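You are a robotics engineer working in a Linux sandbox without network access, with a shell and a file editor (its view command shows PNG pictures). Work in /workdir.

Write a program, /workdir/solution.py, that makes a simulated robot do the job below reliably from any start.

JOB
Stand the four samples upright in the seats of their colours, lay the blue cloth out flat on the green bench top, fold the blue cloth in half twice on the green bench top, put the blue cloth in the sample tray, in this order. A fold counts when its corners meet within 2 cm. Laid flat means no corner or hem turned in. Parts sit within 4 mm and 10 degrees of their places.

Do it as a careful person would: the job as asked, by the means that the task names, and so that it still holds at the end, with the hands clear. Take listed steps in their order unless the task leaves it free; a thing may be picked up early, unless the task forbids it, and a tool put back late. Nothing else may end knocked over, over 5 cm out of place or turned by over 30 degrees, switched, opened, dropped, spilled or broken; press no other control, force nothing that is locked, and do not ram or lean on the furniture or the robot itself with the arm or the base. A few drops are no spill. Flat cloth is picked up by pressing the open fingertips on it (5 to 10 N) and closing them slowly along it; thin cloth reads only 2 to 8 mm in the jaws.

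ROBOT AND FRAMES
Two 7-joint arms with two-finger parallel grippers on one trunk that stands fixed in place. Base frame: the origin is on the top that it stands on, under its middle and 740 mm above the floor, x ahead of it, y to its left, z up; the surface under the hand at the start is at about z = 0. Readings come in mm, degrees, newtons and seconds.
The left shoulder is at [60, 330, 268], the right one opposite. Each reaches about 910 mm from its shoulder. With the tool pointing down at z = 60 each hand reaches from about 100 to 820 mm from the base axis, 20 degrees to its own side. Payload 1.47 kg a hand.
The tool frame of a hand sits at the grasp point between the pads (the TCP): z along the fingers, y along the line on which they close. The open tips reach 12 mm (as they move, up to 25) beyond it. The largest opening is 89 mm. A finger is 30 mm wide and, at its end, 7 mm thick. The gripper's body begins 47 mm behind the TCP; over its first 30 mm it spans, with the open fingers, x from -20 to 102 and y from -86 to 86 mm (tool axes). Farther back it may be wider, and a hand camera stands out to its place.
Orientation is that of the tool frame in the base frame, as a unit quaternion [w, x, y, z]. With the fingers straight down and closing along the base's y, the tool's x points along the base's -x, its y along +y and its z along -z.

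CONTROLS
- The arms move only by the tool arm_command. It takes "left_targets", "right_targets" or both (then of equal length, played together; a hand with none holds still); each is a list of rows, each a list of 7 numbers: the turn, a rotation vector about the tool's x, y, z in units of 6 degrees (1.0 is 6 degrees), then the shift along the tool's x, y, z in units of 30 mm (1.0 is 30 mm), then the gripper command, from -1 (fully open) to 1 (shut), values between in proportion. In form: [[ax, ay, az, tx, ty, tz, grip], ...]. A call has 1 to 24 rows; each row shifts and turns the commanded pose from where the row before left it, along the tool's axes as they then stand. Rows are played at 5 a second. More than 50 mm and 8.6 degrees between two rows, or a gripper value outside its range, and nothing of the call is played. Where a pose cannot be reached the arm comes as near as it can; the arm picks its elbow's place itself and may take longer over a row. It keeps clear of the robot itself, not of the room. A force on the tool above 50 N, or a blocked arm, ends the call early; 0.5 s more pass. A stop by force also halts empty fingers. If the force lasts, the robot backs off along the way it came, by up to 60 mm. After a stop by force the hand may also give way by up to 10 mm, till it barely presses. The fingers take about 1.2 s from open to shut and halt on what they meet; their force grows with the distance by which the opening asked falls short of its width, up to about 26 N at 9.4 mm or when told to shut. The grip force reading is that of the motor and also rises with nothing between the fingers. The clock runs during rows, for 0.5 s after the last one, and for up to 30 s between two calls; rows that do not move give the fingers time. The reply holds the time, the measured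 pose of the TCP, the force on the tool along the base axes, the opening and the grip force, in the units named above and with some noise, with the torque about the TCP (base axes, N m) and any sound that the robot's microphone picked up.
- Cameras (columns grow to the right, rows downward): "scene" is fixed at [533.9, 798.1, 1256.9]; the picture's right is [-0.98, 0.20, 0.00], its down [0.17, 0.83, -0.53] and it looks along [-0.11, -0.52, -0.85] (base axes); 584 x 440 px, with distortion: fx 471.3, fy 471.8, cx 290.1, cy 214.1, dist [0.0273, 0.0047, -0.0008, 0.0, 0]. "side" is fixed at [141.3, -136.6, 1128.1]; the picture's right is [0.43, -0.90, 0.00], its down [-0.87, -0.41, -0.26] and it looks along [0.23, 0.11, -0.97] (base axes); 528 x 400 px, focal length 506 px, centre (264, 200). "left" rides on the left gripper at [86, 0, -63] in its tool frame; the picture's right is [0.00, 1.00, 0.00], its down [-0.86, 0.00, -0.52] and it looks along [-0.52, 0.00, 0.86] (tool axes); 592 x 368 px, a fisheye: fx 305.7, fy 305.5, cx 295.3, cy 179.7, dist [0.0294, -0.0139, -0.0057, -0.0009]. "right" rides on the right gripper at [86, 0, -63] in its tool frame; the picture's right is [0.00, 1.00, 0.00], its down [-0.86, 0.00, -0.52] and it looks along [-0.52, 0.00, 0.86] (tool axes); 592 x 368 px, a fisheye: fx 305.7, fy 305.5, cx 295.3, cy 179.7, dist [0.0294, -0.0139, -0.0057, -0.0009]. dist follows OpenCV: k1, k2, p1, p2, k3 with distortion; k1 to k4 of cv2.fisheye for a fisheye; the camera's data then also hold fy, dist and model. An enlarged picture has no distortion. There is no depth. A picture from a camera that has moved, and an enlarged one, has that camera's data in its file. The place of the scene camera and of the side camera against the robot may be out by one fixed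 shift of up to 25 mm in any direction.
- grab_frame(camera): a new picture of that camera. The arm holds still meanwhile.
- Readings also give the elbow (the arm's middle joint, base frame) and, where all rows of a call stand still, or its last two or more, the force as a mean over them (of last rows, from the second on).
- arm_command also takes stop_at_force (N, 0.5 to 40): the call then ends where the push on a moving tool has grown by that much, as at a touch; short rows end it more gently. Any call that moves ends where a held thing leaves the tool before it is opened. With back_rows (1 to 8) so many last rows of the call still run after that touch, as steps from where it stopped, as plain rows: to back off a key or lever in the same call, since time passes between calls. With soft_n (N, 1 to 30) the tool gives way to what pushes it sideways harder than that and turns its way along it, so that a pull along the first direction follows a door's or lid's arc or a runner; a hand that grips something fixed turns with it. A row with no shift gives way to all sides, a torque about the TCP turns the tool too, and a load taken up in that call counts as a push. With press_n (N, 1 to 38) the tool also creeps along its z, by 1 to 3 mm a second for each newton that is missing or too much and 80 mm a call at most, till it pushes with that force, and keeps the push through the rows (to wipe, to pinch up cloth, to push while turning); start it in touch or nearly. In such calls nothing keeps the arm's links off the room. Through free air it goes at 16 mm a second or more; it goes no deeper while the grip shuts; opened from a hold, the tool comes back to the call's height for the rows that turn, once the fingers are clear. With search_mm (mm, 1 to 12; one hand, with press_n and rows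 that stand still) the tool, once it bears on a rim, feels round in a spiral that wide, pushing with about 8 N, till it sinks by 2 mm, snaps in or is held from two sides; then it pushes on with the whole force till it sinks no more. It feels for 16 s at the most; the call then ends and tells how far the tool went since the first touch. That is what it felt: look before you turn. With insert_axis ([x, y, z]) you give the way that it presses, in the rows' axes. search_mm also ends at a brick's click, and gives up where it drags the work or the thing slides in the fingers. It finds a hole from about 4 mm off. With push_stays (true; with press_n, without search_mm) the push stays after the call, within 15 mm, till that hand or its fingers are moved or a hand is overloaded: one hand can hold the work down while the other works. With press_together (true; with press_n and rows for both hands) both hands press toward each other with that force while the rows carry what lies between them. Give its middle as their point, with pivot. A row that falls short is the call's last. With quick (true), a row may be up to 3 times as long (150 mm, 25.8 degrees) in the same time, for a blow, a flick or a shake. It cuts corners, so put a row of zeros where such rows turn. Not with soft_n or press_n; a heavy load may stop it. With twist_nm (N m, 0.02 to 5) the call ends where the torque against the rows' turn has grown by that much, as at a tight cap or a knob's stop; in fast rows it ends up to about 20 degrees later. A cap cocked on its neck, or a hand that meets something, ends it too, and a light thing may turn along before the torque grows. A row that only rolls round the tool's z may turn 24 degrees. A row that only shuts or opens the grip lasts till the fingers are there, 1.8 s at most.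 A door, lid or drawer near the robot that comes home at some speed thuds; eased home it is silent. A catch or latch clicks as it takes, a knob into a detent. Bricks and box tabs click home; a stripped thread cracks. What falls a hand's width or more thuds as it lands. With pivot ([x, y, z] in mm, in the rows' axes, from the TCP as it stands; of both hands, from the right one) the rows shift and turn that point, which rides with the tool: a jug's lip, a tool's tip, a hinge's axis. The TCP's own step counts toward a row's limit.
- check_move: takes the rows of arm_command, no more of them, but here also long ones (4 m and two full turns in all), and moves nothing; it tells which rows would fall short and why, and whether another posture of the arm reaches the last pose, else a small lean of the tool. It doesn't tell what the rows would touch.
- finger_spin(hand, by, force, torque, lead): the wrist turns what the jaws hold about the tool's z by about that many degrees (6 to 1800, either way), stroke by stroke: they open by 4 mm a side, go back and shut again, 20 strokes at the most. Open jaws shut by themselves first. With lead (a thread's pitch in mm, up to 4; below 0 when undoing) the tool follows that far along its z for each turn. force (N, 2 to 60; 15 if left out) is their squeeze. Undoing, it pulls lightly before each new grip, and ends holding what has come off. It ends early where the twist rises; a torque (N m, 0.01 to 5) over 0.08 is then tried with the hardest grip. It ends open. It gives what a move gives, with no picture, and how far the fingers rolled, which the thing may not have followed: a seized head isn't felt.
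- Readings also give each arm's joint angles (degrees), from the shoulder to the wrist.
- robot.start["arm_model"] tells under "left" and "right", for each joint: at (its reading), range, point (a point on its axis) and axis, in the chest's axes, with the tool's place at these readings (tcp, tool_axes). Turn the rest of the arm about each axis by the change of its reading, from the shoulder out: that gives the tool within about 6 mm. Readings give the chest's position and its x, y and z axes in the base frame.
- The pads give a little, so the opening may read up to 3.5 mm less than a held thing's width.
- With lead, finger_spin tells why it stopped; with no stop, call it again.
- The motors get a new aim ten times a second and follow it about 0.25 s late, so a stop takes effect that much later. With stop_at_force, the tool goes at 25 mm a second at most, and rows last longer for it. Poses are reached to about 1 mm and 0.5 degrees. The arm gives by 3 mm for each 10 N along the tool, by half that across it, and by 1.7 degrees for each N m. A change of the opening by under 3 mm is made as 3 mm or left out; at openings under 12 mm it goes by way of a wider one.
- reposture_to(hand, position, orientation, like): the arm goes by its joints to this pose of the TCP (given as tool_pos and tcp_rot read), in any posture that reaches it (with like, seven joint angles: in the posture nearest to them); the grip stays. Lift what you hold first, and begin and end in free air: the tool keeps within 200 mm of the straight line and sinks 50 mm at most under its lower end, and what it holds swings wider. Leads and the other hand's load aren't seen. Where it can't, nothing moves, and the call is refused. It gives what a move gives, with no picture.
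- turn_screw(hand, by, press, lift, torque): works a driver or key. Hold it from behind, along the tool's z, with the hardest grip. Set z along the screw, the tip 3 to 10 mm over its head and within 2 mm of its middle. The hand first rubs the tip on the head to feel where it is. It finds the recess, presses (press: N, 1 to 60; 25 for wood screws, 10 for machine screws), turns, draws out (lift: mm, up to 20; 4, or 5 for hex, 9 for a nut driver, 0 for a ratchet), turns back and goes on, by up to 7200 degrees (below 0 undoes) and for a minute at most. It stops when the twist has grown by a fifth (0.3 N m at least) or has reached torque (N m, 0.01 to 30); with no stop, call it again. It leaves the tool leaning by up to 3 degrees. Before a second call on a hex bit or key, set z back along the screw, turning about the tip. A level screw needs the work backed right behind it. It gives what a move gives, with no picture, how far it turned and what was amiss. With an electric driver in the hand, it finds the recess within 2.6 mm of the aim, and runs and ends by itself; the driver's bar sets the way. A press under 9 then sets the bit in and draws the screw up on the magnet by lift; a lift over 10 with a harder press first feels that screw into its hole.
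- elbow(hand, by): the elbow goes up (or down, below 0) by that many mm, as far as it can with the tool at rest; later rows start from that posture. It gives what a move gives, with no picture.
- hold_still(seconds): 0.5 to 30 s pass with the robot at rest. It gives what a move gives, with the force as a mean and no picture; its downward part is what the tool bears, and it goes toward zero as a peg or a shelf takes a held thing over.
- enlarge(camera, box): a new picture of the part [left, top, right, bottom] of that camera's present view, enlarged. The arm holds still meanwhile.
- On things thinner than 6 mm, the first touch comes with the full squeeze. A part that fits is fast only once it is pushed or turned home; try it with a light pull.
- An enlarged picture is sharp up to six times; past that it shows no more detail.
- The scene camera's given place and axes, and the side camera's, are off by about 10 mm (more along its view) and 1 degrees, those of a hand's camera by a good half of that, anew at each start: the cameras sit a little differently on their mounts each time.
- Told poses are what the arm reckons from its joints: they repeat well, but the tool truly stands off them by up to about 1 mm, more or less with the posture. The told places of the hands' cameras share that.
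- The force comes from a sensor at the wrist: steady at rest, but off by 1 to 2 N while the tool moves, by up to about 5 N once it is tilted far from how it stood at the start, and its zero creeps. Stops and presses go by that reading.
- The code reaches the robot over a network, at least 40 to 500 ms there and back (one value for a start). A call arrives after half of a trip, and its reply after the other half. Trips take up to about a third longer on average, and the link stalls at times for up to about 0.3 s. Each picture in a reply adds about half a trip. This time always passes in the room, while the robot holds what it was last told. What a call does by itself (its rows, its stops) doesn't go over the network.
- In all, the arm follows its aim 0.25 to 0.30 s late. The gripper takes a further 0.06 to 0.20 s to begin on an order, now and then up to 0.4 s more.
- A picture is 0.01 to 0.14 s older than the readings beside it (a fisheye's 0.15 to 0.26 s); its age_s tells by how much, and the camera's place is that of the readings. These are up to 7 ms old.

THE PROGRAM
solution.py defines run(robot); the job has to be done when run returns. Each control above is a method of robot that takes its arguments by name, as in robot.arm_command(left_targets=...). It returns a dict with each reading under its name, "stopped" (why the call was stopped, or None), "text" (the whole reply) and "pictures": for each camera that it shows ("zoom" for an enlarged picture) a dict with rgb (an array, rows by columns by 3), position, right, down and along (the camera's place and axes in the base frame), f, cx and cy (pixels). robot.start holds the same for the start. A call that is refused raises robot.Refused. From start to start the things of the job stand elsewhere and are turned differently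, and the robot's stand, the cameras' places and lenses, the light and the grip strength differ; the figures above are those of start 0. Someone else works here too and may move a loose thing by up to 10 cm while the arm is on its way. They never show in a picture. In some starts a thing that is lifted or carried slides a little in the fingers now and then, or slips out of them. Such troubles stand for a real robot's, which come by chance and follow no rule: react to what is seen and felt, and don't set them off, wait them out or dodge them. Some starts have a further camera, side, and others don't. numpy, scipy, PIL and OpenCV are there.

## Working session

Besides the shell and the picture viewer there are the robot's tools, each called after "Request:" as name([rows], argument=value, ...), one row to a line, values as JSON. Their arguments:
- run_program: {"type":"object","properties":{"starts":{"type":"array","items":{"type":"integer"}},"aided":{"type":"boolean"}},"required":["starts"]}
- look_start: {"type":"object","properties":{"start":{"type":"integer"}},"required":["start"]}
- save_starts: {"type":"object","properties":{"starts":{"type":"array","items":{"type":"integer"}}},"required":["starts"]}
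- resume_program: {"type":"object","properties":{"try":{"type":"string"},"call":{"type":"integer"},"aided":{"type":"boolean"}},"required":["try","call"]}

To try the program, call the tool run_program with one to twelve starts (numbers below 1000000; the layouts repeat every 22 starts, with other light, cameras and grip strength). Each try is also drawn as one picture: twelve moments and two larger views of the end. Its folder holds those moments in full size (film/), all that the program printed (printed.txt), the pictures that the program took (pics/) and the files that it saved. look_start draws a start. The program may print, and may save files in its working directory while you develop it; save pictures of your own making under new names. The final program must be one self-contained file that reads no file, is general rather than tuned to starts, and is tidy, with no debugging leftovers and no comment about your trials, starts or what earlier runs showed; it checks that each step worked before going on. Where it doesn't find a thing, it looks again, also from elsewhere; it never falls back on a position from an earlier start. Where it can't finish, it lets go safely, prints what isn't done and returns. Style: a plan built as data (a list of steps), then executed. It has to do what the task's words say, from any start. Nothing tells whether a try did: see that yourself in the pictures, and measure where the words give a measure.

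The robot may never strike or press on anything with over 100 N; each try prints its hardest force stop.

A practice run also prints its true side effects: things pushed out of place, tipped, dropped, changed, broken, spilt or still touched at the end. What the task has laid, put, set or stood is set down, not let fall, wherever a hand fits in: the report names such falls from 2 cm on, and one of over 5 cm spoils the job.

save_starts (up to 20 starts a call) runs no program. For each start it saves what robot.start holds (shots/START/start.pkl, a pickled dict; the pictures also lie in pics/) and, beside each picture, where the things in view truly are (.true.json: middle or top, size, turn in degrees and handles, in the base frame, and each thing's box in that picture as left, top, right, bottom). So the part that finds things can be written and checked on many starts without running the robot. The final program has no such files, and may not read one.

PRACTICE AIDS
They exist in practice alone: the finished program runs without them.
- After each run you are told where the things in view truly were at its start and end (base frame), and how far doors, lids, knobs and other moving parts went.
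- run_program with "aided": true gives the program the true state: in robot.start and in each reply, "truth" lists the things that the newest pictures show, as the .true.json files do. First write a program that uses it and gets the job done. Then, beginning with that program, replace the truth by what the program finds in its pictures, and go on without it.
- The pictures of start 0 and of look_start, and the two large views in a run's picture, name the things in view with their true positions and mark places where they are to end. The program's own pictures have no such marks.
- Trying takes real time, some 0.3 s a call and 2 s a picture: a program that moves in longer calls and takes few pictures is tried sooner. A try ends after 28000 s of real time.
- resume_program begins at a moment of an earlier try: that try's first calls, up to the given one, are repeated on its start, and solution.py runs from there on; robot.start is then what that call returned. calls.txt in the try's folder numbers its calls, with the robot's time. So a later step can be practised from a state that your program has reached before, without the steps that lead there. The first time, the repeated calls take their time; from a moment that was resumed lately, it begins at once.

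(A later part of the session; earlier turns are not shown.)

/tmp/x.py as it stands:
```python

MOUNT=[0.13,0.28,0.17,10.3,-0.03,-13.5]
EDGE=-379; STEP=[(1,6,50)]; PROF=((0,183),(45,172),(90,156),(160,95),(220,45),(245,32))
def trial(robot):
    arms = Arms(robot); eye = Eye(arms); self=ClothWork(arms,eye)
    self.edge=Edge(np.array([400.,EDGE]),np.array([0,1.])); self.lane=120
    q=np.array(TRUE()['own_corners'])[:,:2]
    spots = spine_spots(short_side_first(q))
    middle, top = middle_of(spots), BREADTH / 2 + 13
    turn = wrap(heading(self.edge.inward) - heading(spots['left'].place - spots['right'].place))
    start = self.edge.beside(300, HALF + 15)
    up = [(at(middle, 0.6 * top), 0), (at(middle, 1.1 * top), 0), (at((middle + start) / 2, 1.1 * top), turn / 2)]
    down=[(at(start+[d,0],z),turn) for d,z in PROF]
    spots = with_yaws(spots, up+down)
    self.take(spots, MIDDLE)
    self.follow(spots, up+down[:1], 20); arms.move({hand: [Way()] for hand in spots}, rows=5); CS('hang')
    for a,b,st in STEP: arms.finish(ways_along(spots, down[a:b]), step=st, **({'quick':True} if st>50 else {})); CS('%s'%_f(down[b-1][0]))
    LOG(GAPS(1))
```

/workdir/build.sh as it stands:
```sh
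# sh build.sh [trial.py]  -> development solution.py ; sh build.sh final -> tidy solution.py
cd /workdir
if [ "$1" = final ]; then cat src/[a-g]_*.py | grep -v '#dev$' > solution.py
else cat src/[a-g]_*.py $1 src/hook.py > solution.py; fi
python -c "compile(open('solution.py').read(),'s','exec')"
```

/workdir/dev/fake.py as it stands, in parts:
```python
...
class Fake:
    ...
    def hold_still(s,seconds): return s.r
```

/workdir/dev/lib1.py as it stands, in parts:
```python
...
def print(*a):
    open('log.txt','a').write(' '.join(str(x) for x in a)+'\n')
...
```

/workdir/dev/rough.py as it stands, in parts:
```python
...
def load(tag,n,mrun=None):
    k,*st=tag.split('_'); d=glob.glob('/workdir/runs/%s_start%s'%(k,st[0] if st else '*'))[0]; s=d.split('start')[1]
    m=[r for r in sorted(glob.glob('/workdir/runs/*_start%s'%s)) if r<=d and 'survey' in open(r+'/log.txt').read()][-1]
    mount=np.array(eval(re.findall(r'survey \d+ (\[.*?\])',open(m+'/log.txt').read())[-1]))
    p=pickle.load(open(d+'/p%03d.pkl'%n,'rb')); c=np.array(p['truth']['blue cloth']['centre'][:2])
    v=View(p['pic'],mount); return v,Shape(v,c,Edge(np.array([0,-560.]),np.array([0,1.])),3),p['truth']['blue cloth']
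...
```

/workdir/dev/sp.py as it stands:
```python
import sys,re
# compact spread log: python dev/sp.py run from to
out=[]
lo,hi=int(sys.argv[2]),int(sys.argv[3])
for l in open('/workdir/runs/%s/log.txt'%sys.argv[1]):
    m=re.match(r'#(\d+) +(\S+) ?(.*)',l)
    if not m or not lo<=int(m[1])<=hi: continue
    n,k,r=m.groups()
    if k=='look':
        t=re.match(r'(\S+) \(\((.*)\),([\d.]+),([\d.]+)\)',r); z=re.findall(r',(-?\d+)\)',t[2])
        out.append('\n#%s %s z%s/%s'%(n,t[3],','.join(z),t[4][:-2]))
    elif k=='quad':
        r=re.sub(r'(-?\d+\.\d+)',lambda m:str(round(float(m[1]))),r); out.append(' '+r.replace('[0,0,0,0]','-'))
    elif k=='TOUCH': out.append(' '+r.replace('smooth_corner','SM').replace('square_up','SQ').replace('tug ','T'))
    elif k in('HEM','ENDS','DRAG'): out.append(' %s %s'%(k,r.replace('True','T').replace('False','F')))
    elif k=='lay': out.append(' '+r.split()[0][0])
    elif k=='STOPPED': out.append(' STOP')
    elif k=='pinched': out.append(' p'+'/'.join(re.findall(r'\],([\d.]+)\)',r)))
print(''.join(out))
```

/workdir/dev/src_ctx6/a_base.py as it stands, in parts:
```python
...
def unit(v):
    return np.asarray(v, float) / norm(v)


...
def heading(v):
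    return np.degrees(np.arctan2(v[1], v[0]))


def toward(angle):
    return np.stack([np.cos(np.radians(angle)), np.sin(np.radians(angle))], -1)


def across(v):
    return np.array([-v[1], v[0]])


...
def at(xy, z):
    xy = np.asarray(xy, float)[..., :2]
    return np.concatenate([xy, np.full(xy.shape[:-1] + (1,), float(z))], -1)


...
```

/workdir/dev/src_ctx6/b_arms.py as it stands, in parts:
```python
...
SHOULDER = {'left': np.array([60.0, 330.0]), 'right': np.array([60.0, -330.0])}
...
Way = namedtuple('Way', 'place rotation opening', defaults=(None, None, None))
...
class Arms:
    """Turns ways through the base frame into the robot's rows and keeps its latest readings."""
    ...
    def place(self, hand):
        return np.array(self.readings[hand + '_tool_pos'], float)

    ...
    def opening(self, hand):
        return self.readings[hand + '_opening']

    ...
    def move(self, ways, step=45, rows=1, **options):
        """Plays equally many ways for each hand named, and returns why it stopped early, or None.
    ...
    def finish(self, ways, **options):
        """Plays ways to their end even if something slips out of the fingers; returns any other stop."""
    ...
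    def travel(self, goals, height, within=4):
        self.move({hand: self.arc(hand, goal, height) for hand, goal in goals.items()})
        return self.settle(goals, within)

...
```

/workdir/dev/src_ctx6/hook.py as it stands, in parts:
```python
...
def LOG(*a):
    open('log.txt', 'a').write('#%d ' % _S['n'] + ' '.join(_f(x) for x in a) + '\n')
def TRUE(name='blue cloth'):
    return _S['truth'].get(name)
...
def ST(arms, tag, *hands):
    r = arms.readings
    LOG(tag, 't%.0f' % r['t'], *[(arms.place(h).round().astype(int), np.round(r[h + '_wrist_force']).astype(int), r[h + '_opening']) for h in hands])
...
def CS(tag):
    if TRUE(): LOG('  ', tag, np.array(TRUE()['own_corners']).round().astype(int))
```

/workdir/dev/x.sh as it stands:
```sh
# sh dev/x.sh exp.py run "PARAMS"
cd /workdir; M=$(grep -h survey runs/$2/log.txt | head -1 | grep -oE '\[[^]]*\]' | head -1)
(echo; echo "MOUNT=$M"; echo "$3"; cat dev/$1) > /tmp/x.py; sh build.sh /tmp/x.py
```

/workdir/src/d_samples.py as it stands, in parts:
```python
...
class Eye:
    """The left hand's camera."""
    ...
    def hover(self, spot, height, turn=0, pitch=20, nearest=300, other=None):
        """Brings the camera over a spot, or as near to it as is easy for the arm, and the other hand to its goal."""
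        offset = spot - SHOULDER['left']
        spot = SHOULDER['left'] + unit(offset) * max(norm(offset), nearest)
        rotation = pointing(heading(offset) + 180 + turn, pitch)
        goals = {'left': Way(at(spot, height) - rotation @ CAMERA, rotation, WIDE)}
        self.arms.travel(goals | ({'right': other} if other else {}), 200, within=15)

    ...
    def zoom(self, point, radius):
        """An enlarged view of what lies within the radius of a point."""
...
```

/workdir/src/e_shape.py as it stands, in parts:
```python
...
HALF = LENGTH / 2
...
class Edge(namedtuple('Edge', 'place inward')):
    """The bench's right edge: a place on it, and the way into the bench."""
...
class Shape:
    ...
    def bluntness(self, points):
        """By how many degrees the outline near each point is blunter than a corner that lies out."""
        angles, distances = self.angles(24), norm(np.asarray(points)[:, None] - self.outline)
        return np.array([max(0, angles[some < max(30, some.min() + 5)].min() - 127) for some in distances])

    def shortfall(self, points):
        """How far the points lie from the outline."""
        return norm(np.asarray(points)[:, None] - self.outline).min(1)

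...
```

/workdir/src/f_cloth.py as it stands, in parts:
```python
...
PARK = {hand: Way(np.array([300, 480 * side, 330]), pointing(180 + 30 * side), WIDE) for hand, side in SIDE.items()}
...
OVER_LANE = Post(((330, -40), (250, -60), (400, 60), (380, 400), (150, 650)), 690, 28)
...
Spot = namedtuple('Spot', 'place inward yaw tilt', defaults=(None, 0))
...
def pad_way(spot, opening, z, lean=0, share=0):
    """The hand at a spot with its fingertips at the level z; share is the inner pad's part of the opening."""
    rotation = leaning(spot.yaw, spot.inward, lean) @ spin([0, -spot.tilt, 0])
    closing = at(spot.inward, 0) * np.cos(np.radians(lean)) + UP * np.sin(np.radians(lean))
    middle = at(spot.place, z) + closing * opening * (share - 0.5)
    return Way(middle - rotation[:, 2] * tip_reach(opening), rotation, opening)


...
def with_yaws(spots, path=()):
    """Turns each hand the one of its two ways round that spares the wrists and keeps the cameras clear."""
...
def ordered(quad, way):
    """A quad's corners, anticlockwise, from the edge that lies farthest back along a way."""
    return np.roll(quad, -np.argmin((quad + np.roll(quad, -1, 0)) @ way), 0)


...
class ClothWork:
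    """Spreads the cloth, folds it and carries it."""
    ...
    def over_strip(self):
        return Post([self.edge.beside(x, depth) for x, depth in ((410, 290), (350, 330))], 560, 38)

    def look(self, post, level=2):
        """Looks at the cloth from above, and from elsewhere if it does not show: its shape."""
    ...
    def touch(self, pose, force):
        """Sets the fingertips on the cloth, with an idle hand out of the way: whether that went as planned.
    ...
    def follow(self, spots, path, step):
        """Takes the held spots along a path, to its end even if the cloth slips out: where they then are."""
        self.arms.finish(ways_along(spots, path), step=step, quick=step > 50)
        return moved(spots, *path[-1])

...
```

```bash
cd /workdir; for d in runs/0[7-9]* runs/10*; do echo "$d $(stat -c '%y' $d/log.txt 2>/dev/null | cut -c12-19) $(grep -h 'END real' $d/log.txt 2>/dev/null) $(grep -c pinched $d/log.txt 2>/dev/null) $(grep -h pinched $d/log.txt 2>/dev/null | tail -2 | sed 's/.*,//' | tr '\n' ' ')"; done; nproc; free -g
```

```text
runs/070_start3 17:09:06 #22 END real 74 1 2.0) 
runs/071_start3 17:13:05 #24 END real 191 1 4.9) 
runs/072_start3 17:14:50 #7 END real 12 0 
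runs/073_start3 17:16:27 #28 END real 48 0 
runs/074_start3 17:19:24 #24 END real 123 1 4.0) 
runs/075_start3 17:22:48 #27 END real 96 1 11.2) 
runs/076_start3 17:31:59 #60 END real 283 0 
runs/077_start3 17:39:05 #63 END real 383 0 
runs/078_start3 17:48:11 #21 END real 88 1 2.0) 
runs/079_start3 17:54:15 #25 END real 228 0 
runs/080_start3 17:56:32 #15 END real 76 0 
runs/081_start3 17:58:13 #15 END real 69 0 
runs/082_start3 17:59:41 #15 END real 57 0 
runs/083_start3 18:01:36 #15 END real 58 0 
runs/084_start3 18:03:10 #15 END real 63 0 
runs/085_start3 18:05:19 #15 END real 66 0 
runs/086_start3 18:06:59 #15 END real 63 0 
runs/087_start3 18:10:24 #14 END real 106 2 8.5) 19]] 
runs/088_start3 18:12:05 #14 END real 67 2 2.9) 3]] 
runs/089_start3 18:13:45 #14 END real 64 2 10.1) 3]] 
runs/090_start3 18:20:17 #40 END real 170 1 2.0) 
runs/091_start3 18:26:30 #54 END real 295 2 5.9) 7.6) 
runs/092_start66 18:43:59 #272 END real 822 0 
runs/092_start67 19:03:42 #408 END real 2004 17 2.8) 1.90) 
runs/092_start68 18:50:00 #226 END real 1182 8 3.5) 10.5) 
runs/092_start70 18:44:01 #266 END real 818 0 
runs/093_start68 19:20:33 #38 END real 760 0 
runs/094_start67 19:40:27 #55 END real 1093 0 
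runs/095_start68 19:58:14 #29 END real 204 1 2.0) 
runs/096_start68 20:02:53 #22 END real 187 1 2.0) 
runs/097_start68 20:14:08 #75 END real 556 2 2.0) 7.4) 
runs/098_start68 20:18:18 #8 END real 91 1 2.0) 
runs/099_start68 20:22:50 #17 END real 153 1 2.0) 
runs/100_start68 20:27:41 #8 END real 70 1 2.0) 
runs/101_start68 20:30:44 #8 END real 74 1 2.0) 
runs/102_start66 21:02:09 #442 END real 1697 7 2.4) 1.90) 
runs/102_start67 22:18:46 #1398 END real 6296 42 1.90) 1.90) 
runs/102_start70 21:28:54 #768 END real 3334 24 2.0) 2.0) 
runs/102_start71 21:56:51 #1023 END real 5015 33 2.4) 2.4) 
runs/102_start72 00:01:40 #2940 END real 12504 62 3.1) 2.1) 
runs/102_start73 21:25:13 #662 END real 3117 20 2.0) 6.3) 
runs/102_start74 21:02:44 #449 END real 1766 6 2.1) 2.1) 
runs/102_start75 21:47:57 #960 END real 4486 33 1.90) 6.5) 
2
               total        used        free      shared  buff/cache   available
Mem:               3           0           3           0           0           3
Swap:              0           0           0
```

```bash
cd /workdir; for n in 069 070 071 074 075 076 077 087 088 089 091; do echo "== $n"; cut -c1-210 runs/${n}_start3/log.txt | head -24; ls runs/${n}_start3 | grep -v '^p[0-9]' | tr '\n' ' '; grep -E '^(HOW|TESTS|PLACE|OFF)' runs/${n}_start3/solution.py 2>/dev/null; done
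```

```text
== 069
#5 look 0.52 (((235,-80,7),(479,-279,1),(482,-279,1),(243,-77,6)),0.51,14.0)
#10   STOPPED stopped in row 15 (left hand): the held thing left the tool; the commanded pose is now the measured one
#11   STOPPED stopped in row 15 (left hand): the force on the tool passed its limit at 61 N (the readings are from after the stop) (hand on the other arm); the commanded pose is now the measured one
#12 pinched t311 ([402,15,32],[0,0,0],38.0) ([267,-72,24],[0,0,3],36.7)
#20   TEXT right hand out of reach, approached as far as the arm can: row 19 (row 19: joint 7 at its end (1 is at the shoulder); short by 0.0 mm and 3.0 degrees)
#21 pinched t341 ([380,29,25],[-4,3,9],1.30) ([280,-90,27],[-2,1,15],6.5)
#27   STOPPED stopped in row 6 (left hand): the force on the tool passed its limit at 50 N (the readings are from after the stop); the commanded pose is now the measured one
#28 pinched t352 ([394,22,26],[0,0,0],0.00)
#38 look 0.25 (((196,-18,18),(403,-144,1),(419,-91,1),(221,-17,10)),0.25,46.0)
#38 FOLD [237,136,178,185] [243,235,26,55,222,212]
#38 END real 205
calls.txt film film.png log.txt pics printed.txt solution.py == 070
#5 look 1.04 (((212,153,1),(204,-160,1),(595,-175,1),(604,138,1)),1.00,7.0)
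#5 fold {left:([223,-5.1],[-0.03,-1.00],-182) right:([587,-17.4],[-0.03,-1.00],-1.93)} -3.8 172 ((62,68,56),(147,156,141))
#11 pinched t258 ([223,-4,26],[1,0,5],2.0) ([588,-17,25],[-2,-1,8],2.0)
#11    taken [[211,136,1],[207,-142,1],[598,-156,1],[604,120,1]]
#13 laid t265 ([220,68,31],[0,0,1],2.0) ([581,31,32],[0,0,0],2.0)
#13    laid [[189,-69,1],[195,-72,1],[582,-112,2],[582,-104,1]]
#22 look 0.52 (((189,-68,1),(195,-71,1),(582,-112,2),(582,-104,1)),0.51,14.0)
#22 FOLD [392,156,395,158] [[191,-74.4],[581,-115],[598,40.4],[205,82.9]] ([-6.0,3.0,0.00],[0.00,8.0,-1.00])
#22 END real 74
calls.txt film film.png log.txt pics printed.txt solution.py == 071
#5 look 0.52 (((189,-68,1),(195,-71,1),(582,-112,2),(582,-104,1)),0.51,14.0)
#10 pinched t306 ([395,-16,26],[0,-1,10],4.9)
#11 hangs t309 ([299,-32,205],[0,0,-1],3.2)
#11    hangs [[300,-99,1],[290,-84,14],[301,-106,20],[312,-88,4]]
#14 laid t315 ([530,-30,36],[-1,0,0],4.0)
#14    laid [[363,-109,1],[364,-92,4],[390,-119,1],[386,-82,1]]
#24 look 0.25 (((362,-109,1),(364,-92,3),(390,-119,1),(386,-82,1)),0.25,30.0)
#24 FOLD [159,199,150,191] [17,30,36,38,24,37]
#24 END real 191
calls.txt film film.png log.txt pics printed.txt solution.py == 074
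#5 look 0.52 (((189,-68,1),(195,-71,1),(582,-112,2),(582,-104,1)),0.51,14.0)
#11 pinched t308 ([401,46,27],[0,0,11],3.6) ([388,-80,27],[0,1,8],4.0)
#12 hangs t312 ([298,37,206],[0,0,0],3.2) ([299,-96,207],[0,0,-1],3.6)
#12    hangs [[310,-90,1],[296,-124,31],[315,-132,20],[319,-122,16]]
#13 laid t316 ([530,34,36],[0,0,1],3.6) ([529,-93,35],[-1,0,1],3.6)
#13    laid [[335,-92,9],[371,-124,1],[382,-134,1],[372,-125,1]]
#24 look 0.28 (((335,-92,8),(371,-124,1),(382,-134,1),(372,-125,1)),0.28,31.0)
#24 FOLD [224,159,199,178] [49,63,50,15,1,13]
#24 END real 123
calls.txt film film.png log.txt pics printed.txt solution.py == 075
#5 look 0.52 (((189,-68,1),(195,-71,1),(582,-112,2),(582,-104,1)),0.51,14.0)
#11 pinched t302 ([539,31,26],[1,-1,7],4.3) ([527,-92,27],[3,0,9],11.2)
#13 landed t308 ([267,59,38],[-1,-2,7],4.0) ([253,-66,36],[0,0,-1],11.2)
#13 landed [[0,-73,1],[-7,-76,1],[-67,-72,10],[-114,-53,19]]
#16 opened [[0,-73,1],[-5,-76,1],[-69,-67,4],[-114,-52,19]]
#19 swept [[0,-73,1],[-5,-76,1],[-57,-69,4],[-115,-51,19]]
#20 lifted [[0,-73,1],[-5,-76,1],[-57,-69,4],[-115,-51,19]]
#27 look 0.26 (((190,-69,1),(195,-72,1),(247,-71,4),(307,-59,19)),0.26,34.0)
#27 FOLD [194,159,194,157] [6,57,119,52,114,63]
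#27 END real 96
calls.txt film film.png log.txt pics printed.txt solution.py == 076
#12 TEST 11 (36,9,1,0,15) 7.2 1.60 T [20,-23] B [13,-7]
#23 TEST 22 (36,9,4,0,15) 2.0 2.0 T [16,-14] B [16,-4]
#34 TEST 33 (36,4,2,0,15) 2.0 2.0 T [-1,-14] B [0,-5]
#45 TEST 44 (36,9,2,12,18) 0.00 0.00 T [0,-1] B [0,-1]
#56 TEST 55 (62,9,4,0,15) 2.3 2.3 T [0,-40] B [0,-1]
#60 END real 283
calls.txt film film.png log.txt pics printed.txt solution.py TESTS=[(36,9,1,0,15),(36,9,4,0,15),(36,4,2,0,15),(36,9,2,12,18),(62,9,4,0,15)]
== 077
#12 TEST 11 (62,4,2,0,15) 12.1 12.1 T [32,-21] B [26,-20]
#23 TEST 22 (62,9,2,12,18) 7.6 7.6 T [31,-29] B [33,-28]
#34 TEST 33 (62,9,1,0,5) 2.3 2.3 T [32,-5] B [32,-2]
#40   STOPPED stopped in row 3 (right hand): the held thing left the tool; the commanded pose is now the measured one
#41   STOPPED stopped in row 6 (right hand): the held thing left the tool; the commanded pose is now the measured one
#42   STOPPED stopped in row 5 (right hand): the held thing left the tool; the commanded pose is now the measured one
#48 TEST 47 (46,12,2,25,18) 0.00 0.00 T [0,0] B [0,0]
#59 TEST 58 (46,2.5,2,0,15) 4.0 4.0 T [0,-30] B [0,-22]
#63 END real 383
calls.txt film film.png log.txt pics printed.txt solution.py TESTS=[(62,4,2,0,15),(62,9,2,12,18),(62,9,1,0,5),(46,12,2,25,18),(46,2.5,2,0,15)]
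== 087
#5 pinched t324 ([420,-57,26],[0,2,5],8.5)
#5    pinched [[367,-37,5],[354,-41,15],[349,-40,18],[355,-46,19]]
#6    hanging [[360,-179,185],[352,-181,192],[348,-179,201],[355,-185,203]]
#6 hang t327 ([421,-195,213],[0,0,-1],7.9)
#7    laid [[367,-6,4],[351,-18,8],[346,-14,18],[353,-19,23]]
#14 look 0.25 (((359,0,1),(349,-4,1),(346,-1,2),(351,-4,7)),0.25,21.0)
#14 CARRY [163,196,162,173] [[345,-180],[507,-195],[507,1.70],[345,-6.2]] [11,13,11,4,6,8]
#14 END real 106
calls.txt film film.png log.txt pics printed.txt solution.py PLACE=(420,-10);INWARD=(0,-1);HOW=(50,60,0,(5,8),9,4);HANG=197;REPS=1
== 088
#5 pinched t326 ([426,-160,26],[1,-1,8],2.9)
#5    pinched [[352,-2,1],[343,-5,1],[338,-8,1],[345,-16,3]]
#6    hanging [[378,-51,6],[380,-47,9],[353,-25,23],[371,-14,28]]
#6 hang t329 ([424,-22,212],[0,0,0],2.9)
#7    laid [[378,-85,1],[361,-45,1],[348,-33,12],[366,-32,17]]
#14 look 0.22 (((378,-85,1),(361,-45,1),(347,-32,11),(365,-31,17)),0.21,32.0)
#14 CARRY [174,143,176,149] [[346,-30.6],[354,-204],[497,-216],[494,-40.1]] [43,62,58,22,22,19]
#14 END real 67
calls.txt film film.png log.txt pics printed.txt solution.py PLACE=(425,-208);INWARD=(0,1);HOW=(50,60,0,(5,8),9,4);HANG=197;REPS=1
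== 089
#5 pinched t326 ([461,-110,26],[3,0,8],10.1)
#5    pinched [[344,-8,1],[335,-11,1],[331,-11,1],[339,-18,3]]
#6    hanging [[393,-39,1],[376,-35,1],[364,-39,2],[371,-50,22]]
#6 hang t328 ([359,-109,168],[0,0,0],3.6)
#7    laid [[421,-42,1],[399,-37,1],[393,-37,1],[399,-38,2]]
#14 look 0.20 (((422,-42,1),(400,-37,1),(394,-36,1),(399,-38,2)),0.20,37.0)
#14 CARRY [165,160,162,133] [[373,-26.2],[370,-191],[530,-181],[507,-20.2]] [23,29,23,6,2,5]
#14 END real 64
calls.txt film film.png log.txt pics printed.txt solution.py PLACE=(507,-110);INWARD=(-1,0);HOW=(50,60,0,(5,8),9,4);HANG=157;REPS=1
== 091
#3 edge ([509,-382],[0.01,1.00]) 1.00
#8 look 1.04 (((212,153,1),(204,-160,1),(595,-175,1),(604,138,1)),1.00,7.0)
#8 quad [314,394,316,390] [0.47,5.2,1.35,6.1] [0,0,0,0] 2.3 5.1 (0@4,1@2,2@0,3@4)
#8 fold -88.4 ((62,-34,-50),(147,103,97))
#14 pinched t265 ([229,-8,26],[0,1,6],2.0) ([582,-21,26],[0,0,7],5.9)
#24 look 0.49 (((356,-12,1),(352,-16,1),(346,-405,-3),(363,-406,-5)),0.50,15.0)
#24 FOLD [-1.89,3.1,2.4,0.68] 1.48 [1.26,0.65,1.54,5.4] ([4.0,4.0,0.00],[17.0,-1.00,-2.0])
#24 across [413,-380] [417,-13.8] 23.3
#27 face grip t304 ([413,-404,16],[0,1,7],2.3)
#27    face grip [[356,-12,1],[352,-17,1],[346,-406,11],[358,-406,11]]
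#29 turned t312 ([417,-30,39],[0,0,-3],2.0)
#29    turned [[357,-13,1],[352,-19,1],[350,-23,34],[362,-25,36]]
#37 look 0.26 (((357,-12,1),(353,-13,1),(351,-9,1),(360,-12,4)),0.25,15.0)
#37 FOLD [-1.58,4.4,-1.74,0.84] 1.16 [2.6,0.94,3.2,0.55] [4,7,4,4,8,10]
#37 carry ([430,-60.9],[0.01,-1.00],-180,0) 68.9 (198,198,224,318,335)
#42 pinched t338 ([431,-58,27],[-1,2,6],7.6)
#43 hangs t341 ([430,-193,211],[0,0,0],7.2)
#43    hangs [[362,-169,178],[354,-177,187],[352,-174,192],[361,-179,195]]
#46 carried t353 ([122,519,211],[0,0,0],7.2)
#46    carried [[50,517,177],[45,508,186],[42,510,191],[53,508,194]]
#54 look 0.23 (((-5,667,5),(-7,662,8),(-9,667,14),(6,667,36)),0.23,41.0)
#54 TRAY [155,164,180,159] 5.0 [96.2,98.2] [6,10,33,8,31,27]
#54 END real 295
calls.txt film film.png log.txt pics printed.txt solution.py 
```

```bash
cd /workdir; sed -n '/STEP fold the cloth again/,/STEP check the samples/p' runs/102_start73/log.txt | head -40 | cut -c1-220; echo; grep -h 'survey\|edge' runs/102_start72/log.txt | head -3| cut -c1-200;  python dev/sp.py 102_start72 100 330 | cut -c1-200; cat runs/072_start3/log.txt runs/073_start3/log.txt | cut -c1-200
```

```text
#197 STEP fold the cloth again t401
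#197 lack 41.9
#207 look 0.47 (((396,-60,1),(397,-69,3),(390,-451,-15),(394,-445,-16)),0.50,10.0)
#207 lack 2.7
#207 across [456,-429] [463,-61.8] 23.2
#210 face grip t437 ([458,-454,17],[0,0,6],2.0)
#210    face grip [[396,-60,1],[397,-69,3],[395,-459,-1],[399,-454,-3]]
#212 turned t445 ([463,-75,39],[1,0,0],2.0)
#212    turned [[396,-60,1],[398,-67,2],[401,-59,29],[402,-81,35]]
#220 look 0.26 (((396,-60,1),(397,-66,2),(396,-56,1),(400,-61,11)),0.27,16.0)
#220 FOLD [-1.95,4.1,-3.9,3.8] 2.0 [0.89,1.18,1.76,1.33] 0 [6,4,11,10,11,12]
#220 STEP check the tray t461
#224   cover handle 811 0.77
#224   cover ferrule 276 1.00
#224   cover runner 1572 0.98
#224   cover end cap 1400 0.95
#224 STEP put the cloth in the tray t470
#230 look 0.26 (((396,-60,1),(397,-66,2),(396,-56,1),(400,-61,11)),0.27,16.0)
#230 FOLD [-1.33,4.1,-3.8,4.2] 1.45 [1.41,1.33,1.35,1.85] 0 [6,4,11,10,11,12]
#230 carry ([473,-105],[-0.02,-1.00],-181,0) 73.9 (222,222,250,349,367)
#235 pinched t490 ([474,-102,27],[0,1,6],5.0)
#236   TEXT left hand out of reach, approached as far as the arm can: row 13 (row 13: the arm is stretched; short by 7.0 mm and 0.0 degrees)
#236 hangs t494 ([471,-233,206],[0,0,0],5.0)
#236    hangs [[396,-84,1],[397,-91,3],[424,-187,172],[417,-214,206]]
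#237   TEXT left hand out of reach, approached as far as the arm can: row 1 (row 1: the arm is stretched; short by 18.0 mm and 0.0 degrees)
#239 carried t505 ([181,516,210],[0,0,0],5.0)
#239    carried [[297,342,1],[296,347,1],[121,552,170],[124,526,207]]
#244 STEP check the samples t514
#607 STEP fold the cloth again t1277
#607 lack 42.8
#617 look 0.48 (((391,-62,4),(399,-63,1),(396,-453,-13),(405,-438,-2)),0.50,14.0)
#617 lack 2.8
#617 across [457,-429] [459,-62.0] 23.2
#620 face grip t1315 ([457,-454,17],[0,0,7],2.0)
#620    face grip [[391,-62,3],[399,-63,1],[398,-458,4],[407,-441,2]]
#622 turned t1322 ([460,-74,40],[0,0,0],2.0)
#622    turned [[391,-59,5],[399,-61,1],[403,-82,45],[404,-84,26]]
#630 look 0.26 (((391,-59,5),(398,-60,1),(402,-55,19),(407,-71,14)),0.26,19.0)
#630 FOLD [-2.6,2.5,-3.2,1.68] 1.99 [2.7,2.3,1.87,3.6] 0 [8,18,22,19,19,17]
#630 STEP check the tray t1338

#14 survey 23 [-0.24,0.05,-0.12,-0.50,4.5,-1.63] ([174,625],307) {handle:[227,603] ferrule:[89.9,619] runner:[148,550] end cap:[169,672]} {handle:308 ferrule:306 runner:306 end cap:306}
#41 survey 24 [-0.26,0.05,-0.26,-0.31,4.1,-1.64] ([174,625],307) {handle:[226,603] ferrule:[89.9,619] runner:[149,550] end cap:[169,672]} {handle:309 ferrule:306 runner:306 end cap:306}
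#120 edge ([554,-380],[0.01,1.00]) 1.00
 STOP
#125 0.23 z3,25,3,2/67 p7.5
#141 0.25 z14,1,1,2/59 DRAG 3@3 p2.3
#157 0.63 z22,1,4,2/39 HEM 252 (T,F) 2@2 3@46 p2.1/2.1 F
#174 0.90 z1,1,4,22/30 [0,36,13,0] [9,25,2,7] [0,19,0,0] 17 14 485 (2@15,3@45,0@7,1@6) HEM 373 (T,T) 1@4 2@20 p1.60/2.1 T
#191 0.96 z1,1,6,20/20 [-1,7,6,-4] [36,1,5,3] [46,0,0,0] 14 0 210 (3@56,0@3,1@5,2@6) HEM 294 (T,T) 0@3 1@13 p2.3/2.3 T
#209 0.95 z1,1,9,17/17 [-4,17,7,-2] [3,36,3,12] [0,48,0,0] 15 20 204 (2@6,3@58,0@14,1@10) HEM 360 (F,T) 1@29 2@4 p2.1/2.1 T
#226 0.97 z1,1,9,26/26 [-3,10,4,-1] [35,2,5,4] [46,0,0,0] 14 0 139 (3@49,0@1,1@6,2@3) HEM 383 (T,T) 1@13 2@0 p2.1/2.3 T
#242 0.95 z1,1,14,26/26 [-4,14,5,-2] [35,1,10,2] [44,0,0,0] 14 4 133 (3@47,0@1,1@12,2@3) HEM 330 (F,T) 3@44 0@1 p2.1/2.3 F
#259 0.93 z7,1,9,24/24 [1,22,4,14] [22,6,3,1] [16,0,0,0] 6 0 580 (3@45,0@17,1@1,2@1) SM 0
#269 0.93 z6,1,9,13/16 [1,22,1,13] [18,6,4,1] [10,0,0,0] 8 4 591 (3@43,0@18,1@2,2@3) T1 STOP
#279 0.97 z2,1,10,11/12 [4,6,-5,6] [26,3,5,1] [33,0,0,0] 6 6 285 (3@49,0@5,1@4,2@1) T2
#289 0.98 z1,1,5,11/12 [4,4,-6,2] [26,3,2,1] [38,0,0,0] 6 1 249 (3@49,0@4,1@2,2@2) HEM 395 (T,T) 1@1 2@1 p2.1/2.1 T
#305 0.95 z2,1,21,11/21 [1,9,0,5] [30,2,6,7] [41,0,0,0] 9 3 221 (3@53,0@3,1@10,2@12) T0
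#315 0.98 z2,1,14,4/14 [-5,3,0,4] [30,0,2,1] [49,0,0,0] 10 0 120 (3@57,0@2,1@5,2@2) SM 0
#325 0.98 z2,1,14,16/16 [-3,3,0,5] [29,0,2,3] [50,0,0,0] 9 2 179 (3@49,0@2,1@5,2@4) T2
#3 0 400 every row is in reach
#4 5 400 every row is in reach
#5 8 400 every row is in reach
#6 12 400 every row is in reach
#7 16 400 every row is in reach
#7 END real 12
#5 0 400 stopped in row 11 (left hand): the force on the tool changed by as much as was asked (hand on the other arm); the commanded pose now lies on the row's line, as far along as the tool got 109 (
#11 6 400 stopped in row 13 (left hand): the force on the tool changed by as much as was asked (hand on the other arm); the commanded pose now lies on the row's line, as far along as the tool got 92.1
#15 12 400 stopped in row 16 (left hand): the force on the tool changed by as much as was asked (hand on the other arm); the commanded pose now lies on the row's line, as far along as the tool got 73.
#19 6 300 stopped in row 14 (left hand): the force on the tool changed by as much as was asked (hand on the other arm); the commanded pose now lies on the row's line, as far along as the tool got 91.8
#23 6 540 stopped in row 13 (left hand): the force on the tool changed by as much as was asked (hand on the other arm); the commanded pose now lies on the row's line, as far along as the tool got 91.3
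#27 12 540 stopped in row 16 (right hand): the force on the tool changed by as much as was asked (hand on the other arm); the commanded pose now lies on the row's line, as far along as the tool got 73
#28 END real 48
```

```bash
cd /workdir; cat dev/e51.py; cat dev/cz.py; cat dev/pv.py; python - <<'E'
import pickle,glob
p=pickle.load(open(sorted(glob.glob('runs/102_start72/p1*.pkl'))[-1],'rb'))
print(p['truth']['blue cloth']); print(p['state']['text'][:1500])
E
```

```text
def trial(robot):
    arms = Arms(robot); eye = Eye(arms); cw=ClothWork(arms,eye)
    eye.mount=np.array(MOUNT); cw.edge=Edge(np.array([400.,EDGE]),np.array([0,1.])); cw.lane=120
    cw.look(OVER_LANE)
    if TAIL: cw.tail=np.array(TAIL); LOG('flat', cw.touch_up(0))
    cw.fold_lengthwise(); cw.fold_across()
    if TRAY:
        sw=SampleWork(arms,eye); sw.tray=Tray(np.array(TRAY[0],float),TRAY[1]); sw.seated={s.name for s in SAMPLES}
        sw.confirm(); cw.put_in(sw.tray); sw.confirm(); cw.check_in(sw.tray)
# zoom on a true corner: python dev/cz.py 102_67:295:1 ...
exec(open('/workdir/dev/rough.py').read().split("if __name__")[0])
ims=[]
for a in sys.argv[1:]:
    r,ns,c=a.split(':')
    for n in ns.split(','):
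        v,s,t=load(r,int(n)); C=np.array(t['own_corners']); g=Grid(C[int(c),:2],70,0.65)
        im=v.plan(g,4).astype(np.float32); im=np.uint8(np.clip(im/np.percentile(im[...,2],98)*235,0,255))[...,::-1].copy()
        p=g.cell(v.cast(C[int(c)].astype(float),4)); cv2.circle(im,tuple(int(x) for x in p),3,(0,0,255),1)
        im=im[::-1].copy(); cv2.putText(im,'%s:%s z%d'%(r,n,C[int(c),2]),(3,13),0,0.42,(0,255,255),1); ims.append(im)
while len(ims)%6: ims.append(0*ims[0])
cv2.imwrite('/workdir/v/m.png',np.vstack([np.hstack(ims[k:k+6]) for k in range(0,len(ims),6)]))
# python dev/pv.py HEIGHT run:n,n,n run:n ...
import cv2,glob,numpy as np,sys
H=int(sys.argv[1]); ims=[]
for a in sys.argv[2:]:
    r,ns=a.split(':'); k,*st=r.split('_'); d=glob.glob('/workdir/runs/%s_start%s'%(k,st[0] if st else '*'))[0]
    for n in ns.split(','):
        f=sorted(glob.glob(d+'/p[0-9]*.jpg'),key=lambda f:int(f.split('/p')[-1][:-4]))[int(n)] if int(n)<0 else d+'/p%03d.jpg'%int(n)
        i=cv2.imread(f); i=cv2.resize(i,(int(i.shape[1]*H/i.shape[0]),H),interpolation=cv2.INTER_AREA)
        cv2.putText(i,r+':'+f.split('/p')[-1][:-4],(3,13),0,0.45,(0,255,255),1); ims.append(i)
W=1300; rows=[];r=[];w=0
for i in ims:
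    if w+i.shape[1]>W: rows.append(r);r=[];w=0
    r.append(i);w+=i.shape[1]
rows.append(r); W=max(sum(i.shape[1] for i in r) for r in rows)
cv2.imwrite('/workdir/v/m.png',np.vstack([np.pad(np.hstack(r),((0,0),(0,W-sum(i.shape[1] for i in r)),(0,0))) for r in rows]))
{'name': 'blue cloth', 'centre': [416.0, 19.0, 2.0], 'corners': [[259.0, 178.0, 4.0], [213.0, -132.0, 1.0], [589.0, -140.0, 2.0], [619.0, 170.0, 1.0]], 'top_z': 11.0, 'own_corners': [[619.0, 170.0, 1.0], [588.0, -124.0, 1.0], [213.0, -132.0, 1.0], [258.0, 146.0, 1.0]], 'lies_open': 0.98}
2.24 times; it has an f, cx and cy of its own
```

```bash
cd /workdir; cp -r src dev/src_ctx7; grep -h survey runs/102_start73/log.txt | head -2 | cut -c1-120; grep -h 'edge' runs/102_start73/log.txt | head -1
cat > dev/e53.py <<'E'
def stroke2(cw, spots, first, length, rise, force):
    def pose(z, gap=first):
        return {hand: pad_way(spot, gap, z, -np.degrees(rise / (gap + 7))) for hand, spot in spots.items()}
    arms = cw.arms
    if cw.touch(pose, force):
        CS('pinned')
        levels = {hand: arms.place(hand)[2] - way.place[2] for hand, way in pose(0).items()}
        for gaps in np.linspace(first, length, 13)[1:].reshape(3, 4):
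            arms.move({hand: [pose(level, gap)[hand] for gap in gaps] for hand, level in levels.items()}, press_n=force)
            CS('stroked'); ST(arms,'s',*spots)
    arms.move({hand: [Way(at(arms.place(hand), 100))] for hand in spots}); CS('lifted')
def closeup(cw, p, turn=0):
    p=np.array(p[:2],float); d=toward(heading(p-SHOULDER['left'])+turn)
    cw.eye.hover(p-70*d, 210, turn, pitch=20, nearest=200, other=PARK['right']); cw.eye.zoom(at(p,8),55)
def ear(cw):
    s=cw.look(OVER_LANE); q=ordered(s.quad(),(1,0)); i=int(np.argmax(s.shortfall(q))); lack=s.shortfall(q)[i]
    LOG('ear',i,q[i],s.shortfall(q),s.bluntness(q)); return q,i,lack
def dog(cw):
    q,i,lack=ear(cw)
    inward = unit(unit(q[i - 1] - q[i]) + unit(q[i - 3] - q[i]))
    for t in (-60,60): closeup(cw,q[i]+lack*inward,t)
    cw.arms.travel({'left':PARK['left']},200)
    hand = 'left' if q[i][1] > q[:, 1].mean() else 'right'
    stroke2(cw, with_yaws({hand: Spot(q[i] + (2*lack+22) * inward, inward)}), 10, 86, 1.0, 8)
    q,i,lack=ear(cw)
    closeup(cw,q[i]+lack*inward,60)
def scoop(cw, rises, depth=50, width=60, force=9, probe=()):
    arms=cw.arms
    quad = ordered(cw.look(cw.over_strip(),4).quad(), -cw.edge.inward)
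    inward = across(unit(quad[1] - quad[0])); hem = (quad[0] + quad[1]) / 2
    spot=Spot(hem+depth*inward,inward,-181.)
    def pose(z,rise,opening): return {'left':pad_way(spot,opening,z,np.degrees(np.arcsin(min(rise/(opening+7),0.26))),0)}
    def split(tag):
        r=arms.robot.hold_still(seconds=0.5); arms.readings=r
        F=np.array(r['left_wrist_force'])-F0; T=np.array(r['left_ft_torque'])-T0
        LOG(tag,'F',F,'cop',(1000*(T@at(-across(inward),0))+25*(F@at(inward,0)))/max(F[2],1),'z',arms.place('left')[2],'open',arms.opening('left'))
    arms.travel(pose(12,4,width)|{'right':PARK['right']},95); r=arms.robot.hold_still(seconds=0.5)
    F0=np.array(r['left_wrist_force']); T0=np.array(r['left_ft_torque'])
    for rise in probe:
        arms.move({'left':[pose(9,rise,width)['left']]}); arms.move({'left':[Way()]},rows=5,press_n=force); split('rise %s'%rise)
    arms.move({'left':[pose(9,rises[0],width)['left']]}); arms.move({'left':[Way()]},rows=5,press_n=force); split('down')
    for part in np.linspace(0,1,7)[1:]:
        w=pose(0,np.interp(part,np.linspace(0,1,len(rises)),rises),width*(1-part))['left']
        arms.finish({'left':[w._replace(place=at(w.place,arms.place('left')[2]))]},press_n=force); split('part'); CS('')
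    top=HALF-depth/2+25
    cw.follow({'left':spot},[(at(spot.place+0.15*HALF*inward,0.55*top),0),(at(spot.place+0.3*HALF*inward,1.1*top),0)],20)
    ST(arms,'hangs','left'); CS('hangs')
def trial(robot):
    arms = Arms(robot); eye = Eye(arms); cw=ClothWork(arms,eye); cw.lane=120
    if TRUE()['lies_open']>0.8:
        eye.mount=np.array([-0.26,0.05,-0.26,-0.31,4.1,-1.64]); cw.edge=Edge(np.array([400.,-381]),np.array([0,1.])); dog(cw)
    else:
        eye.mount=np.array(MOUNT); cw.edge=Edge(np.array([400.,-430]),np.array([0,1.])); scoop(cw,(4,4),probe=(1,2,3,4,5,6,8))
E
sh dev/x.sh e53.py 102_start73 ""; sed -n 190,193p runs/102_start72/calls.txt | cut -c1-150; sed -n 229,232p runs/102_start73/calls.txt | cut -c1-150
```

```text
#14 survey 24 [0.00,-0.05,-0.68,-7.4,0.09,8.6] ([188,602],355) {handle:[240,627] ferrule:[136,536] runner:[226,533] end 
#86 edge ([479,-430],[0.01,1.00]) 1.00
190 422.6 s hold_still
191 422.8 s enlarge
192 428.5 s arm_command
193 429.6 s arm_command
229 480.7 s hold_still
230 480.9 s enlarge
231 485.1 s arm_command
232 486.1 s arm_command
```

Request:
resume_program(try="102_start72", call=191, aided=true)

```text
start 72: the program ran to its end; ended at 475 s after 27 calls; force stops 0; side effects: none; picture: runs/103_start72/film.png
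truly, at the start (base frame, mm): green handle middle [226.0, 604.0, 30.0], turned -52.0 degrees; red runner middle [148.0, 550.0, 20.0], turned -53.0 degrees; brass ferrule middle [89.0, 618.0, 27.0], turned -52.0 degrees; black end cap middle [167.0, 672.0, 16.0], turned -52.0 degrees; blue cloth middle [216.0, -97.0, 24.0], its own corners [[213.0, -100.0, 3.0], [248.0, -190.0, 25.0], [156.0, -162.0, 3.0], [126.0, 23.0, 2.0]], 23% lying open; green bench top top [345.0, 245.0, 0.0], turned -90.0 degrees; sample tray top [172.0, 625.0, 4.0], turned -52.0 degrees; sample tray middle [148.0, 607.0, 14.0], turned -52.0 degrees
truly, at the end (base frame, mm): green handle middle [-9.0, 598.0, 31.0], turned -53.0 degrees; red runner middle [27.0, 551.0, 21.0], turned -50.0 degrees; brass ferrule middle [61.0, 505.0, 28.0], turned -51.0 degrees; black end cap middle [96.0, 459.0, 17.0], turned -50.0 degrees; blue cloth middle [431.0, -5.0, 2.0], its own corners [[286.0, -210.0, 1.0], [595.0, -193.0, 1.0], [572.0, 195.0, 6.0], [267.0, 179.0, 14.0]], 98% lying open; green bench top top [345.0, 245.0, 0.0], turned -90.0 degrees; sample tray top [171.0, 625.0, 4.0], turned -53.0 degrees
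```

Request:
resume_program(try="102_start73", call=230, aided=true)

```text
start 73: the program ran to its end; ended at 540 s after 44 calls; force stops 0; side effects: sm cloth is still touched; picture: runs/104_start73/film.png
truly, at the start (base frame, mm): green handle middle [239.0, 626.0, 30.0], turned -5.0 degrees; red runner middle [226.0, 532.0, 20.0], turned -5.0 degrees; brass ferrule middle [136.0, 535.0, 27.0], turned -5.0 degrees; black end cap middle [149.0, 629.0, 16.0], turned -5.0 degrees; blue cloth middle [164.0, -154.0, 19.0], its own corners [[159.0, -167.0, 1.0], [194.0, -268.0, 13.0], [179.0, -233.0, 1.0], [24.0, -58.0, 1.0]], 29% lying open; green bench top top [345.0, 195.0, 0.0], turned -90.0 degrees; sample tray top [187.0, 601.0, 4.0], turned -5.0 degrees; sample tray middle [184.0, 571.0, 14.0], turned -5.0 degrees
truly, at the end (base frame, mm): green handle middle [86.0, 450.0, 31.0], turned -9.0 degrees; red runner middle [144.0, 445.0, 21.0], turned -4.0 degrees; brass ferrule middle [201.0, 440.0, 28.0], turned -5.0 degrees; black end cap middle [260.0, 434.0, 17.0], turned -4.0 degrees; blue cloth middle [465.0, -177.0, 64.0], its own corners [[394.0, -87.0, 4.0], [395.0, -91.0, 5.0], [420.0, -119.0, 179.0], [415.0, -150.0, 211.0]], 20% lying open; green bench top top [345.0, 195.0, 0.0], turned -90.0 degrees; sample tray top [187.0, 601.0, 4.0], turned -5.0 degrees
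```

```bash
cd /workdir; for d in runs/103* runs/104*; do echo $d $(stat -c '%y' $d/log.txt); cut -c1-200 $d/log.txt; done
```

```text
runs/103_start72 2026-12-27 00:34:23.234969259 +0000
#5 look 0.98 (((290,-214,1),(594,-191,1),(579,188,6),(310,141,20)),0.96,20.0)
#5 ear 0 [269,180] [36.3,1.13,4.7,3.4] [47.8,0.00,0.00,0.00]
#15    pinned [[290,-214,1],[594,-191,1],[579,188,6],[310,141,20]]
#16    stroked [[290,-214,1],[593,-191,1],[576,189,6],[303,149,23]]
#16 s t454 ([327,127,25],[1,-1,7],35.6)
#17    stroked [[286,-210,1],[595,-193,1],[572,194,6],[278,170,28]]
#17 s t456 ([316,137,21],[1,-1,6],61.6)
#18    stroked [[286,-210,1],[595,-193,1],[572,195,6],[266,179,1]]
#18 s t458 ([305,147,15],[0,-1,2],86.3)
#19    lifted [[286,-210,1],[595,-193,1],[572,195,6],[267,179,13]]
#24 look 1.00 (((286,-210,1),(595,-193,1),(572,195,6),(267,179,14)),0.98,14.0)
#24 ear 3 [579,195] [2.2,0.88,0.80,3.8] [0,0,0,0]
#27 END real 928
runs/104_start73 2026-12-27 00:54:28.937494518 +0000
#5 look 0.26 (((396,-60,1),(397,-66,2),(396,-56,1),(400,-61,11)),0.27,16.0)
#10 rise 1 F [-2.1,0.70,8.0] cop 11.8 z 22.1 open 60.4
#13 rise 2 F [-2.7,2.6,9.3] cop -9.8 z 21.8 open 60.7
#16 rise 3 F [-3.0,2.4,9.3] cop -36.5 z 22.5 open 60.4
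#19 rise 4 F [-2.9,2.3,8.8] cop -40.3 z 23.2 open 60.4
#22 rise 5 F [-2.8,2.1,8.1] cop -42.0 z 23.2 open 60.4
#25 rise 6 F [-3.1,2.5,8.2] cop -40.3 z 24.3 open 60.4
#28 rise 8 F [-3.4,2.5,8.2] cop -42.8 z 25.0 open 60.4
#31 down F [-2.7,2.0,8.5] cop -45.5 z 23.4 open 60.4
#33 part F [-2.6,6.2,11.4] cop -53.6 z 24.3 open 52.1
#33     [[396,-60,1],[397,-66,2],[395,-56,1],[400,-62,11]]
#35 part F [0.40,6.3,11.3] cop -47.7 z 26.2 open 41.6
#35     [[396,-60,1],[397,-67,2],[397,-56,2],[401,-64,9]]
#37 part F [2.00,5.9,10.2] cop -43.1 z 27.1 open 30.4
#37     [[397,-65,1],[398,-71,2],[398,-61,2],[401,-69,10]]
#39 part F [-0.20,6.3,9.4] cop -37.3 z 27.2 open 20.1
#39     [[397,-72,1],[398,-77,2],[398,-67,1],[401,-74,13]]
#41 part F [-0.30,4.8,7.5] cop -27.5 z 26.4 open 7.6
#41     [[398,-81,1],[399,-86,2],[399,-70,1],[405,-76,19]]
#43 part F [-0.30,3.2,6.4] cop -16.0 z 26.2 open 5.0
#43     [[399,-86,5],[400,-91,5],[401,-75,1],[416,-84,31]]
#44 hangs t540 ([471,-164,211],[0,0,0],4.3)
#44    hangs [[394,-87,4],[395,-91,5],[419,-119,178],[415,-151,210]]
#44 END real 1103
```

```bash
cd /workdir; ls runs/103_start72/*.jpg; python dev/pv.py 420 103_72:8,11,27; sed -i 's/scoop(cw,(4,4),probe=(1,2,3,4,5,6,8))/scoop(cw,*ARGS)/' dev/e53.py; sh dev/x.sh e53.py 102_start73 "ARGS=((1.7,1.7),)"
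```

```text
runs/103_start72/p003.jpg
runs/103_start72/p005.jpg
runs/103_start72/p008.jpg
runs/103_start72/p011.jpg
runs/103_start72/p022.jpg
runs/103_start72/p024.jpg
runs/103_start72/p027.jpg
```

View /workdir/v/m.png

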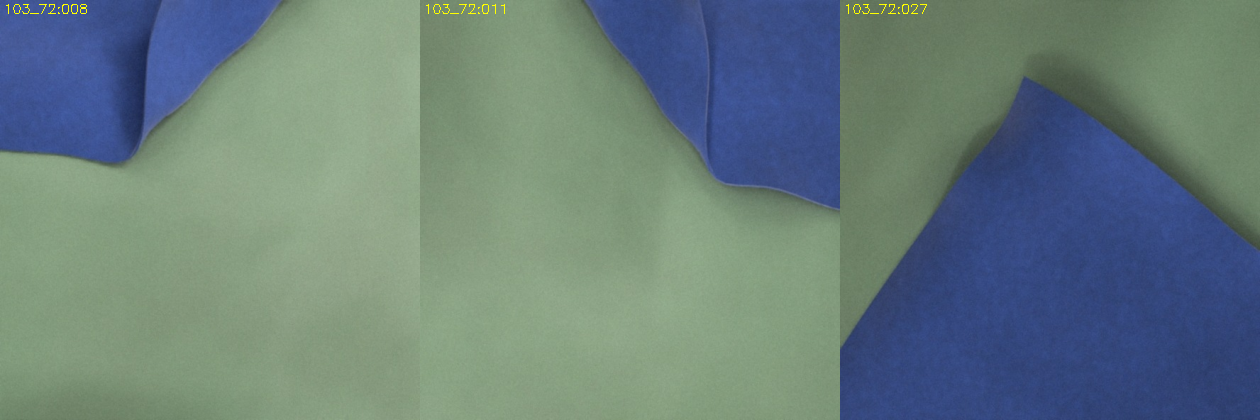

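Request:
resume_program(try="102_start73", call=230, aided=true)

```text
start 73: the program ran to its end; ended at 513 s after 23 calls; force stops 0; side effects: sm cloth is still touched; picture: runs/105_start73/film.png
truly, at the start (base frame, mm): green handle middle [239.0, 626.0, 30.0], turned -5.0 degrees; red runner middle [226.0, 532.0, 20.0], turned -5.0 degrees; brass ferrule middle [136.0, 535.0, 27.0], turned -5.0 degrees; black end cap middle [149.0, 629.0, 16.0], turned -5.0 degrees; blue cloth middle [164.0, -154.0, 19.0], its own corners [[159.0, -167.0, 1.0], [194.0, -268.0, 13.0], [179.0, -233.0, 1.0], [24.0, -58.0, 1.0]], 29% lying open; green bench top top [345.0, 195.0, 0.0], turned -90.0 degrees; sample tray top [187.0, 601.0, 4.0], turned -5.0 degrees; sample tray middle [184.0, 571.0, 14.0], turned -5.0 degrees
truly, at the end (base frame, mm): green handle middle [86.0, 450.0, 31.0], turned -9.0 degrees; red runner middle [144.0, 445.0, 21.0], turned -4.0 degrees; brass ferrule middle [201.0, 440.0, 28.0], turned -5.0 degrees; black end cap middle [260.0, 434.0, 17.0], turned -4.0 degrees; blue cloth middle [469.0, -168.0, 127.0], its own corners [[410.0, -167.0, 181.0], [399.0, -148.0, 190.0], [402.0, -143.0, 194.0], [424.0, -166.0, 220.0]], 5% lying open; green bench top top [345.0, 195.0, 0.0], turned -90.0 degrees; sample tray top [187.0, 601.0, 4.0], turned -5.0 degrees
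```

```bash
cd /workdir; cut -c1-200 runs/105*/log.txt
```

```text
#5 look 0.26 (((396,-60,1),(397,-66,2),(396,-56,1),(400,-61,11)),0.27,16.0)
#10 down F [-3.2,3.6,10.5] cop -14.9 z 21.9 open 60.7
#12 part F [-2.2,3.1,11.5] cop -12.5 z 24.2 open 49.2
#12     [[397,-59,1],[398,-66,2],[397,-55,2],[402,-61,10]]
#14 part F [0.30,2.1,10.3] cop -7.9 z 25.4 open 39.9
#14     [[398,-59,1],[400,-65,2],[400,-54,5],[404,-62,12]]
#16 part F [0.70,1.90,9.8] cop -4.9 z 26.0 open 30.4
#16     [[410,-59,1],[404,-65,2],[403,-55,7],[409,-64,27]]
#18 part F [1.40,1.10,9.7] cop 9.4 z 26.7 open 17.2
#18     [[412,-76,1],[406,-69,11],[405,-63,8],[425,-73,41]]
#20 part F [-0.10,1.60,9.3] cop 4.2 z 26.5 open 8.9
#20     [[411,-94,6],[407,-72,12],[407,-67,10],[432,-83,42]]
#22 part F [-1.50,5.6,11.1] cop -22.4 z 26.2 open 6.3
#22     [[413,-101,7],[406,-79,11],[404,-77,8],[433,-86,40]]
#23 hangs t513 ([470,-164,209],[0,0,0],5.9)
#23    hangs [[410,-167,181],[399,-149,190],[401,-143,194],[424,-166,221]]
#23 END real 105
```

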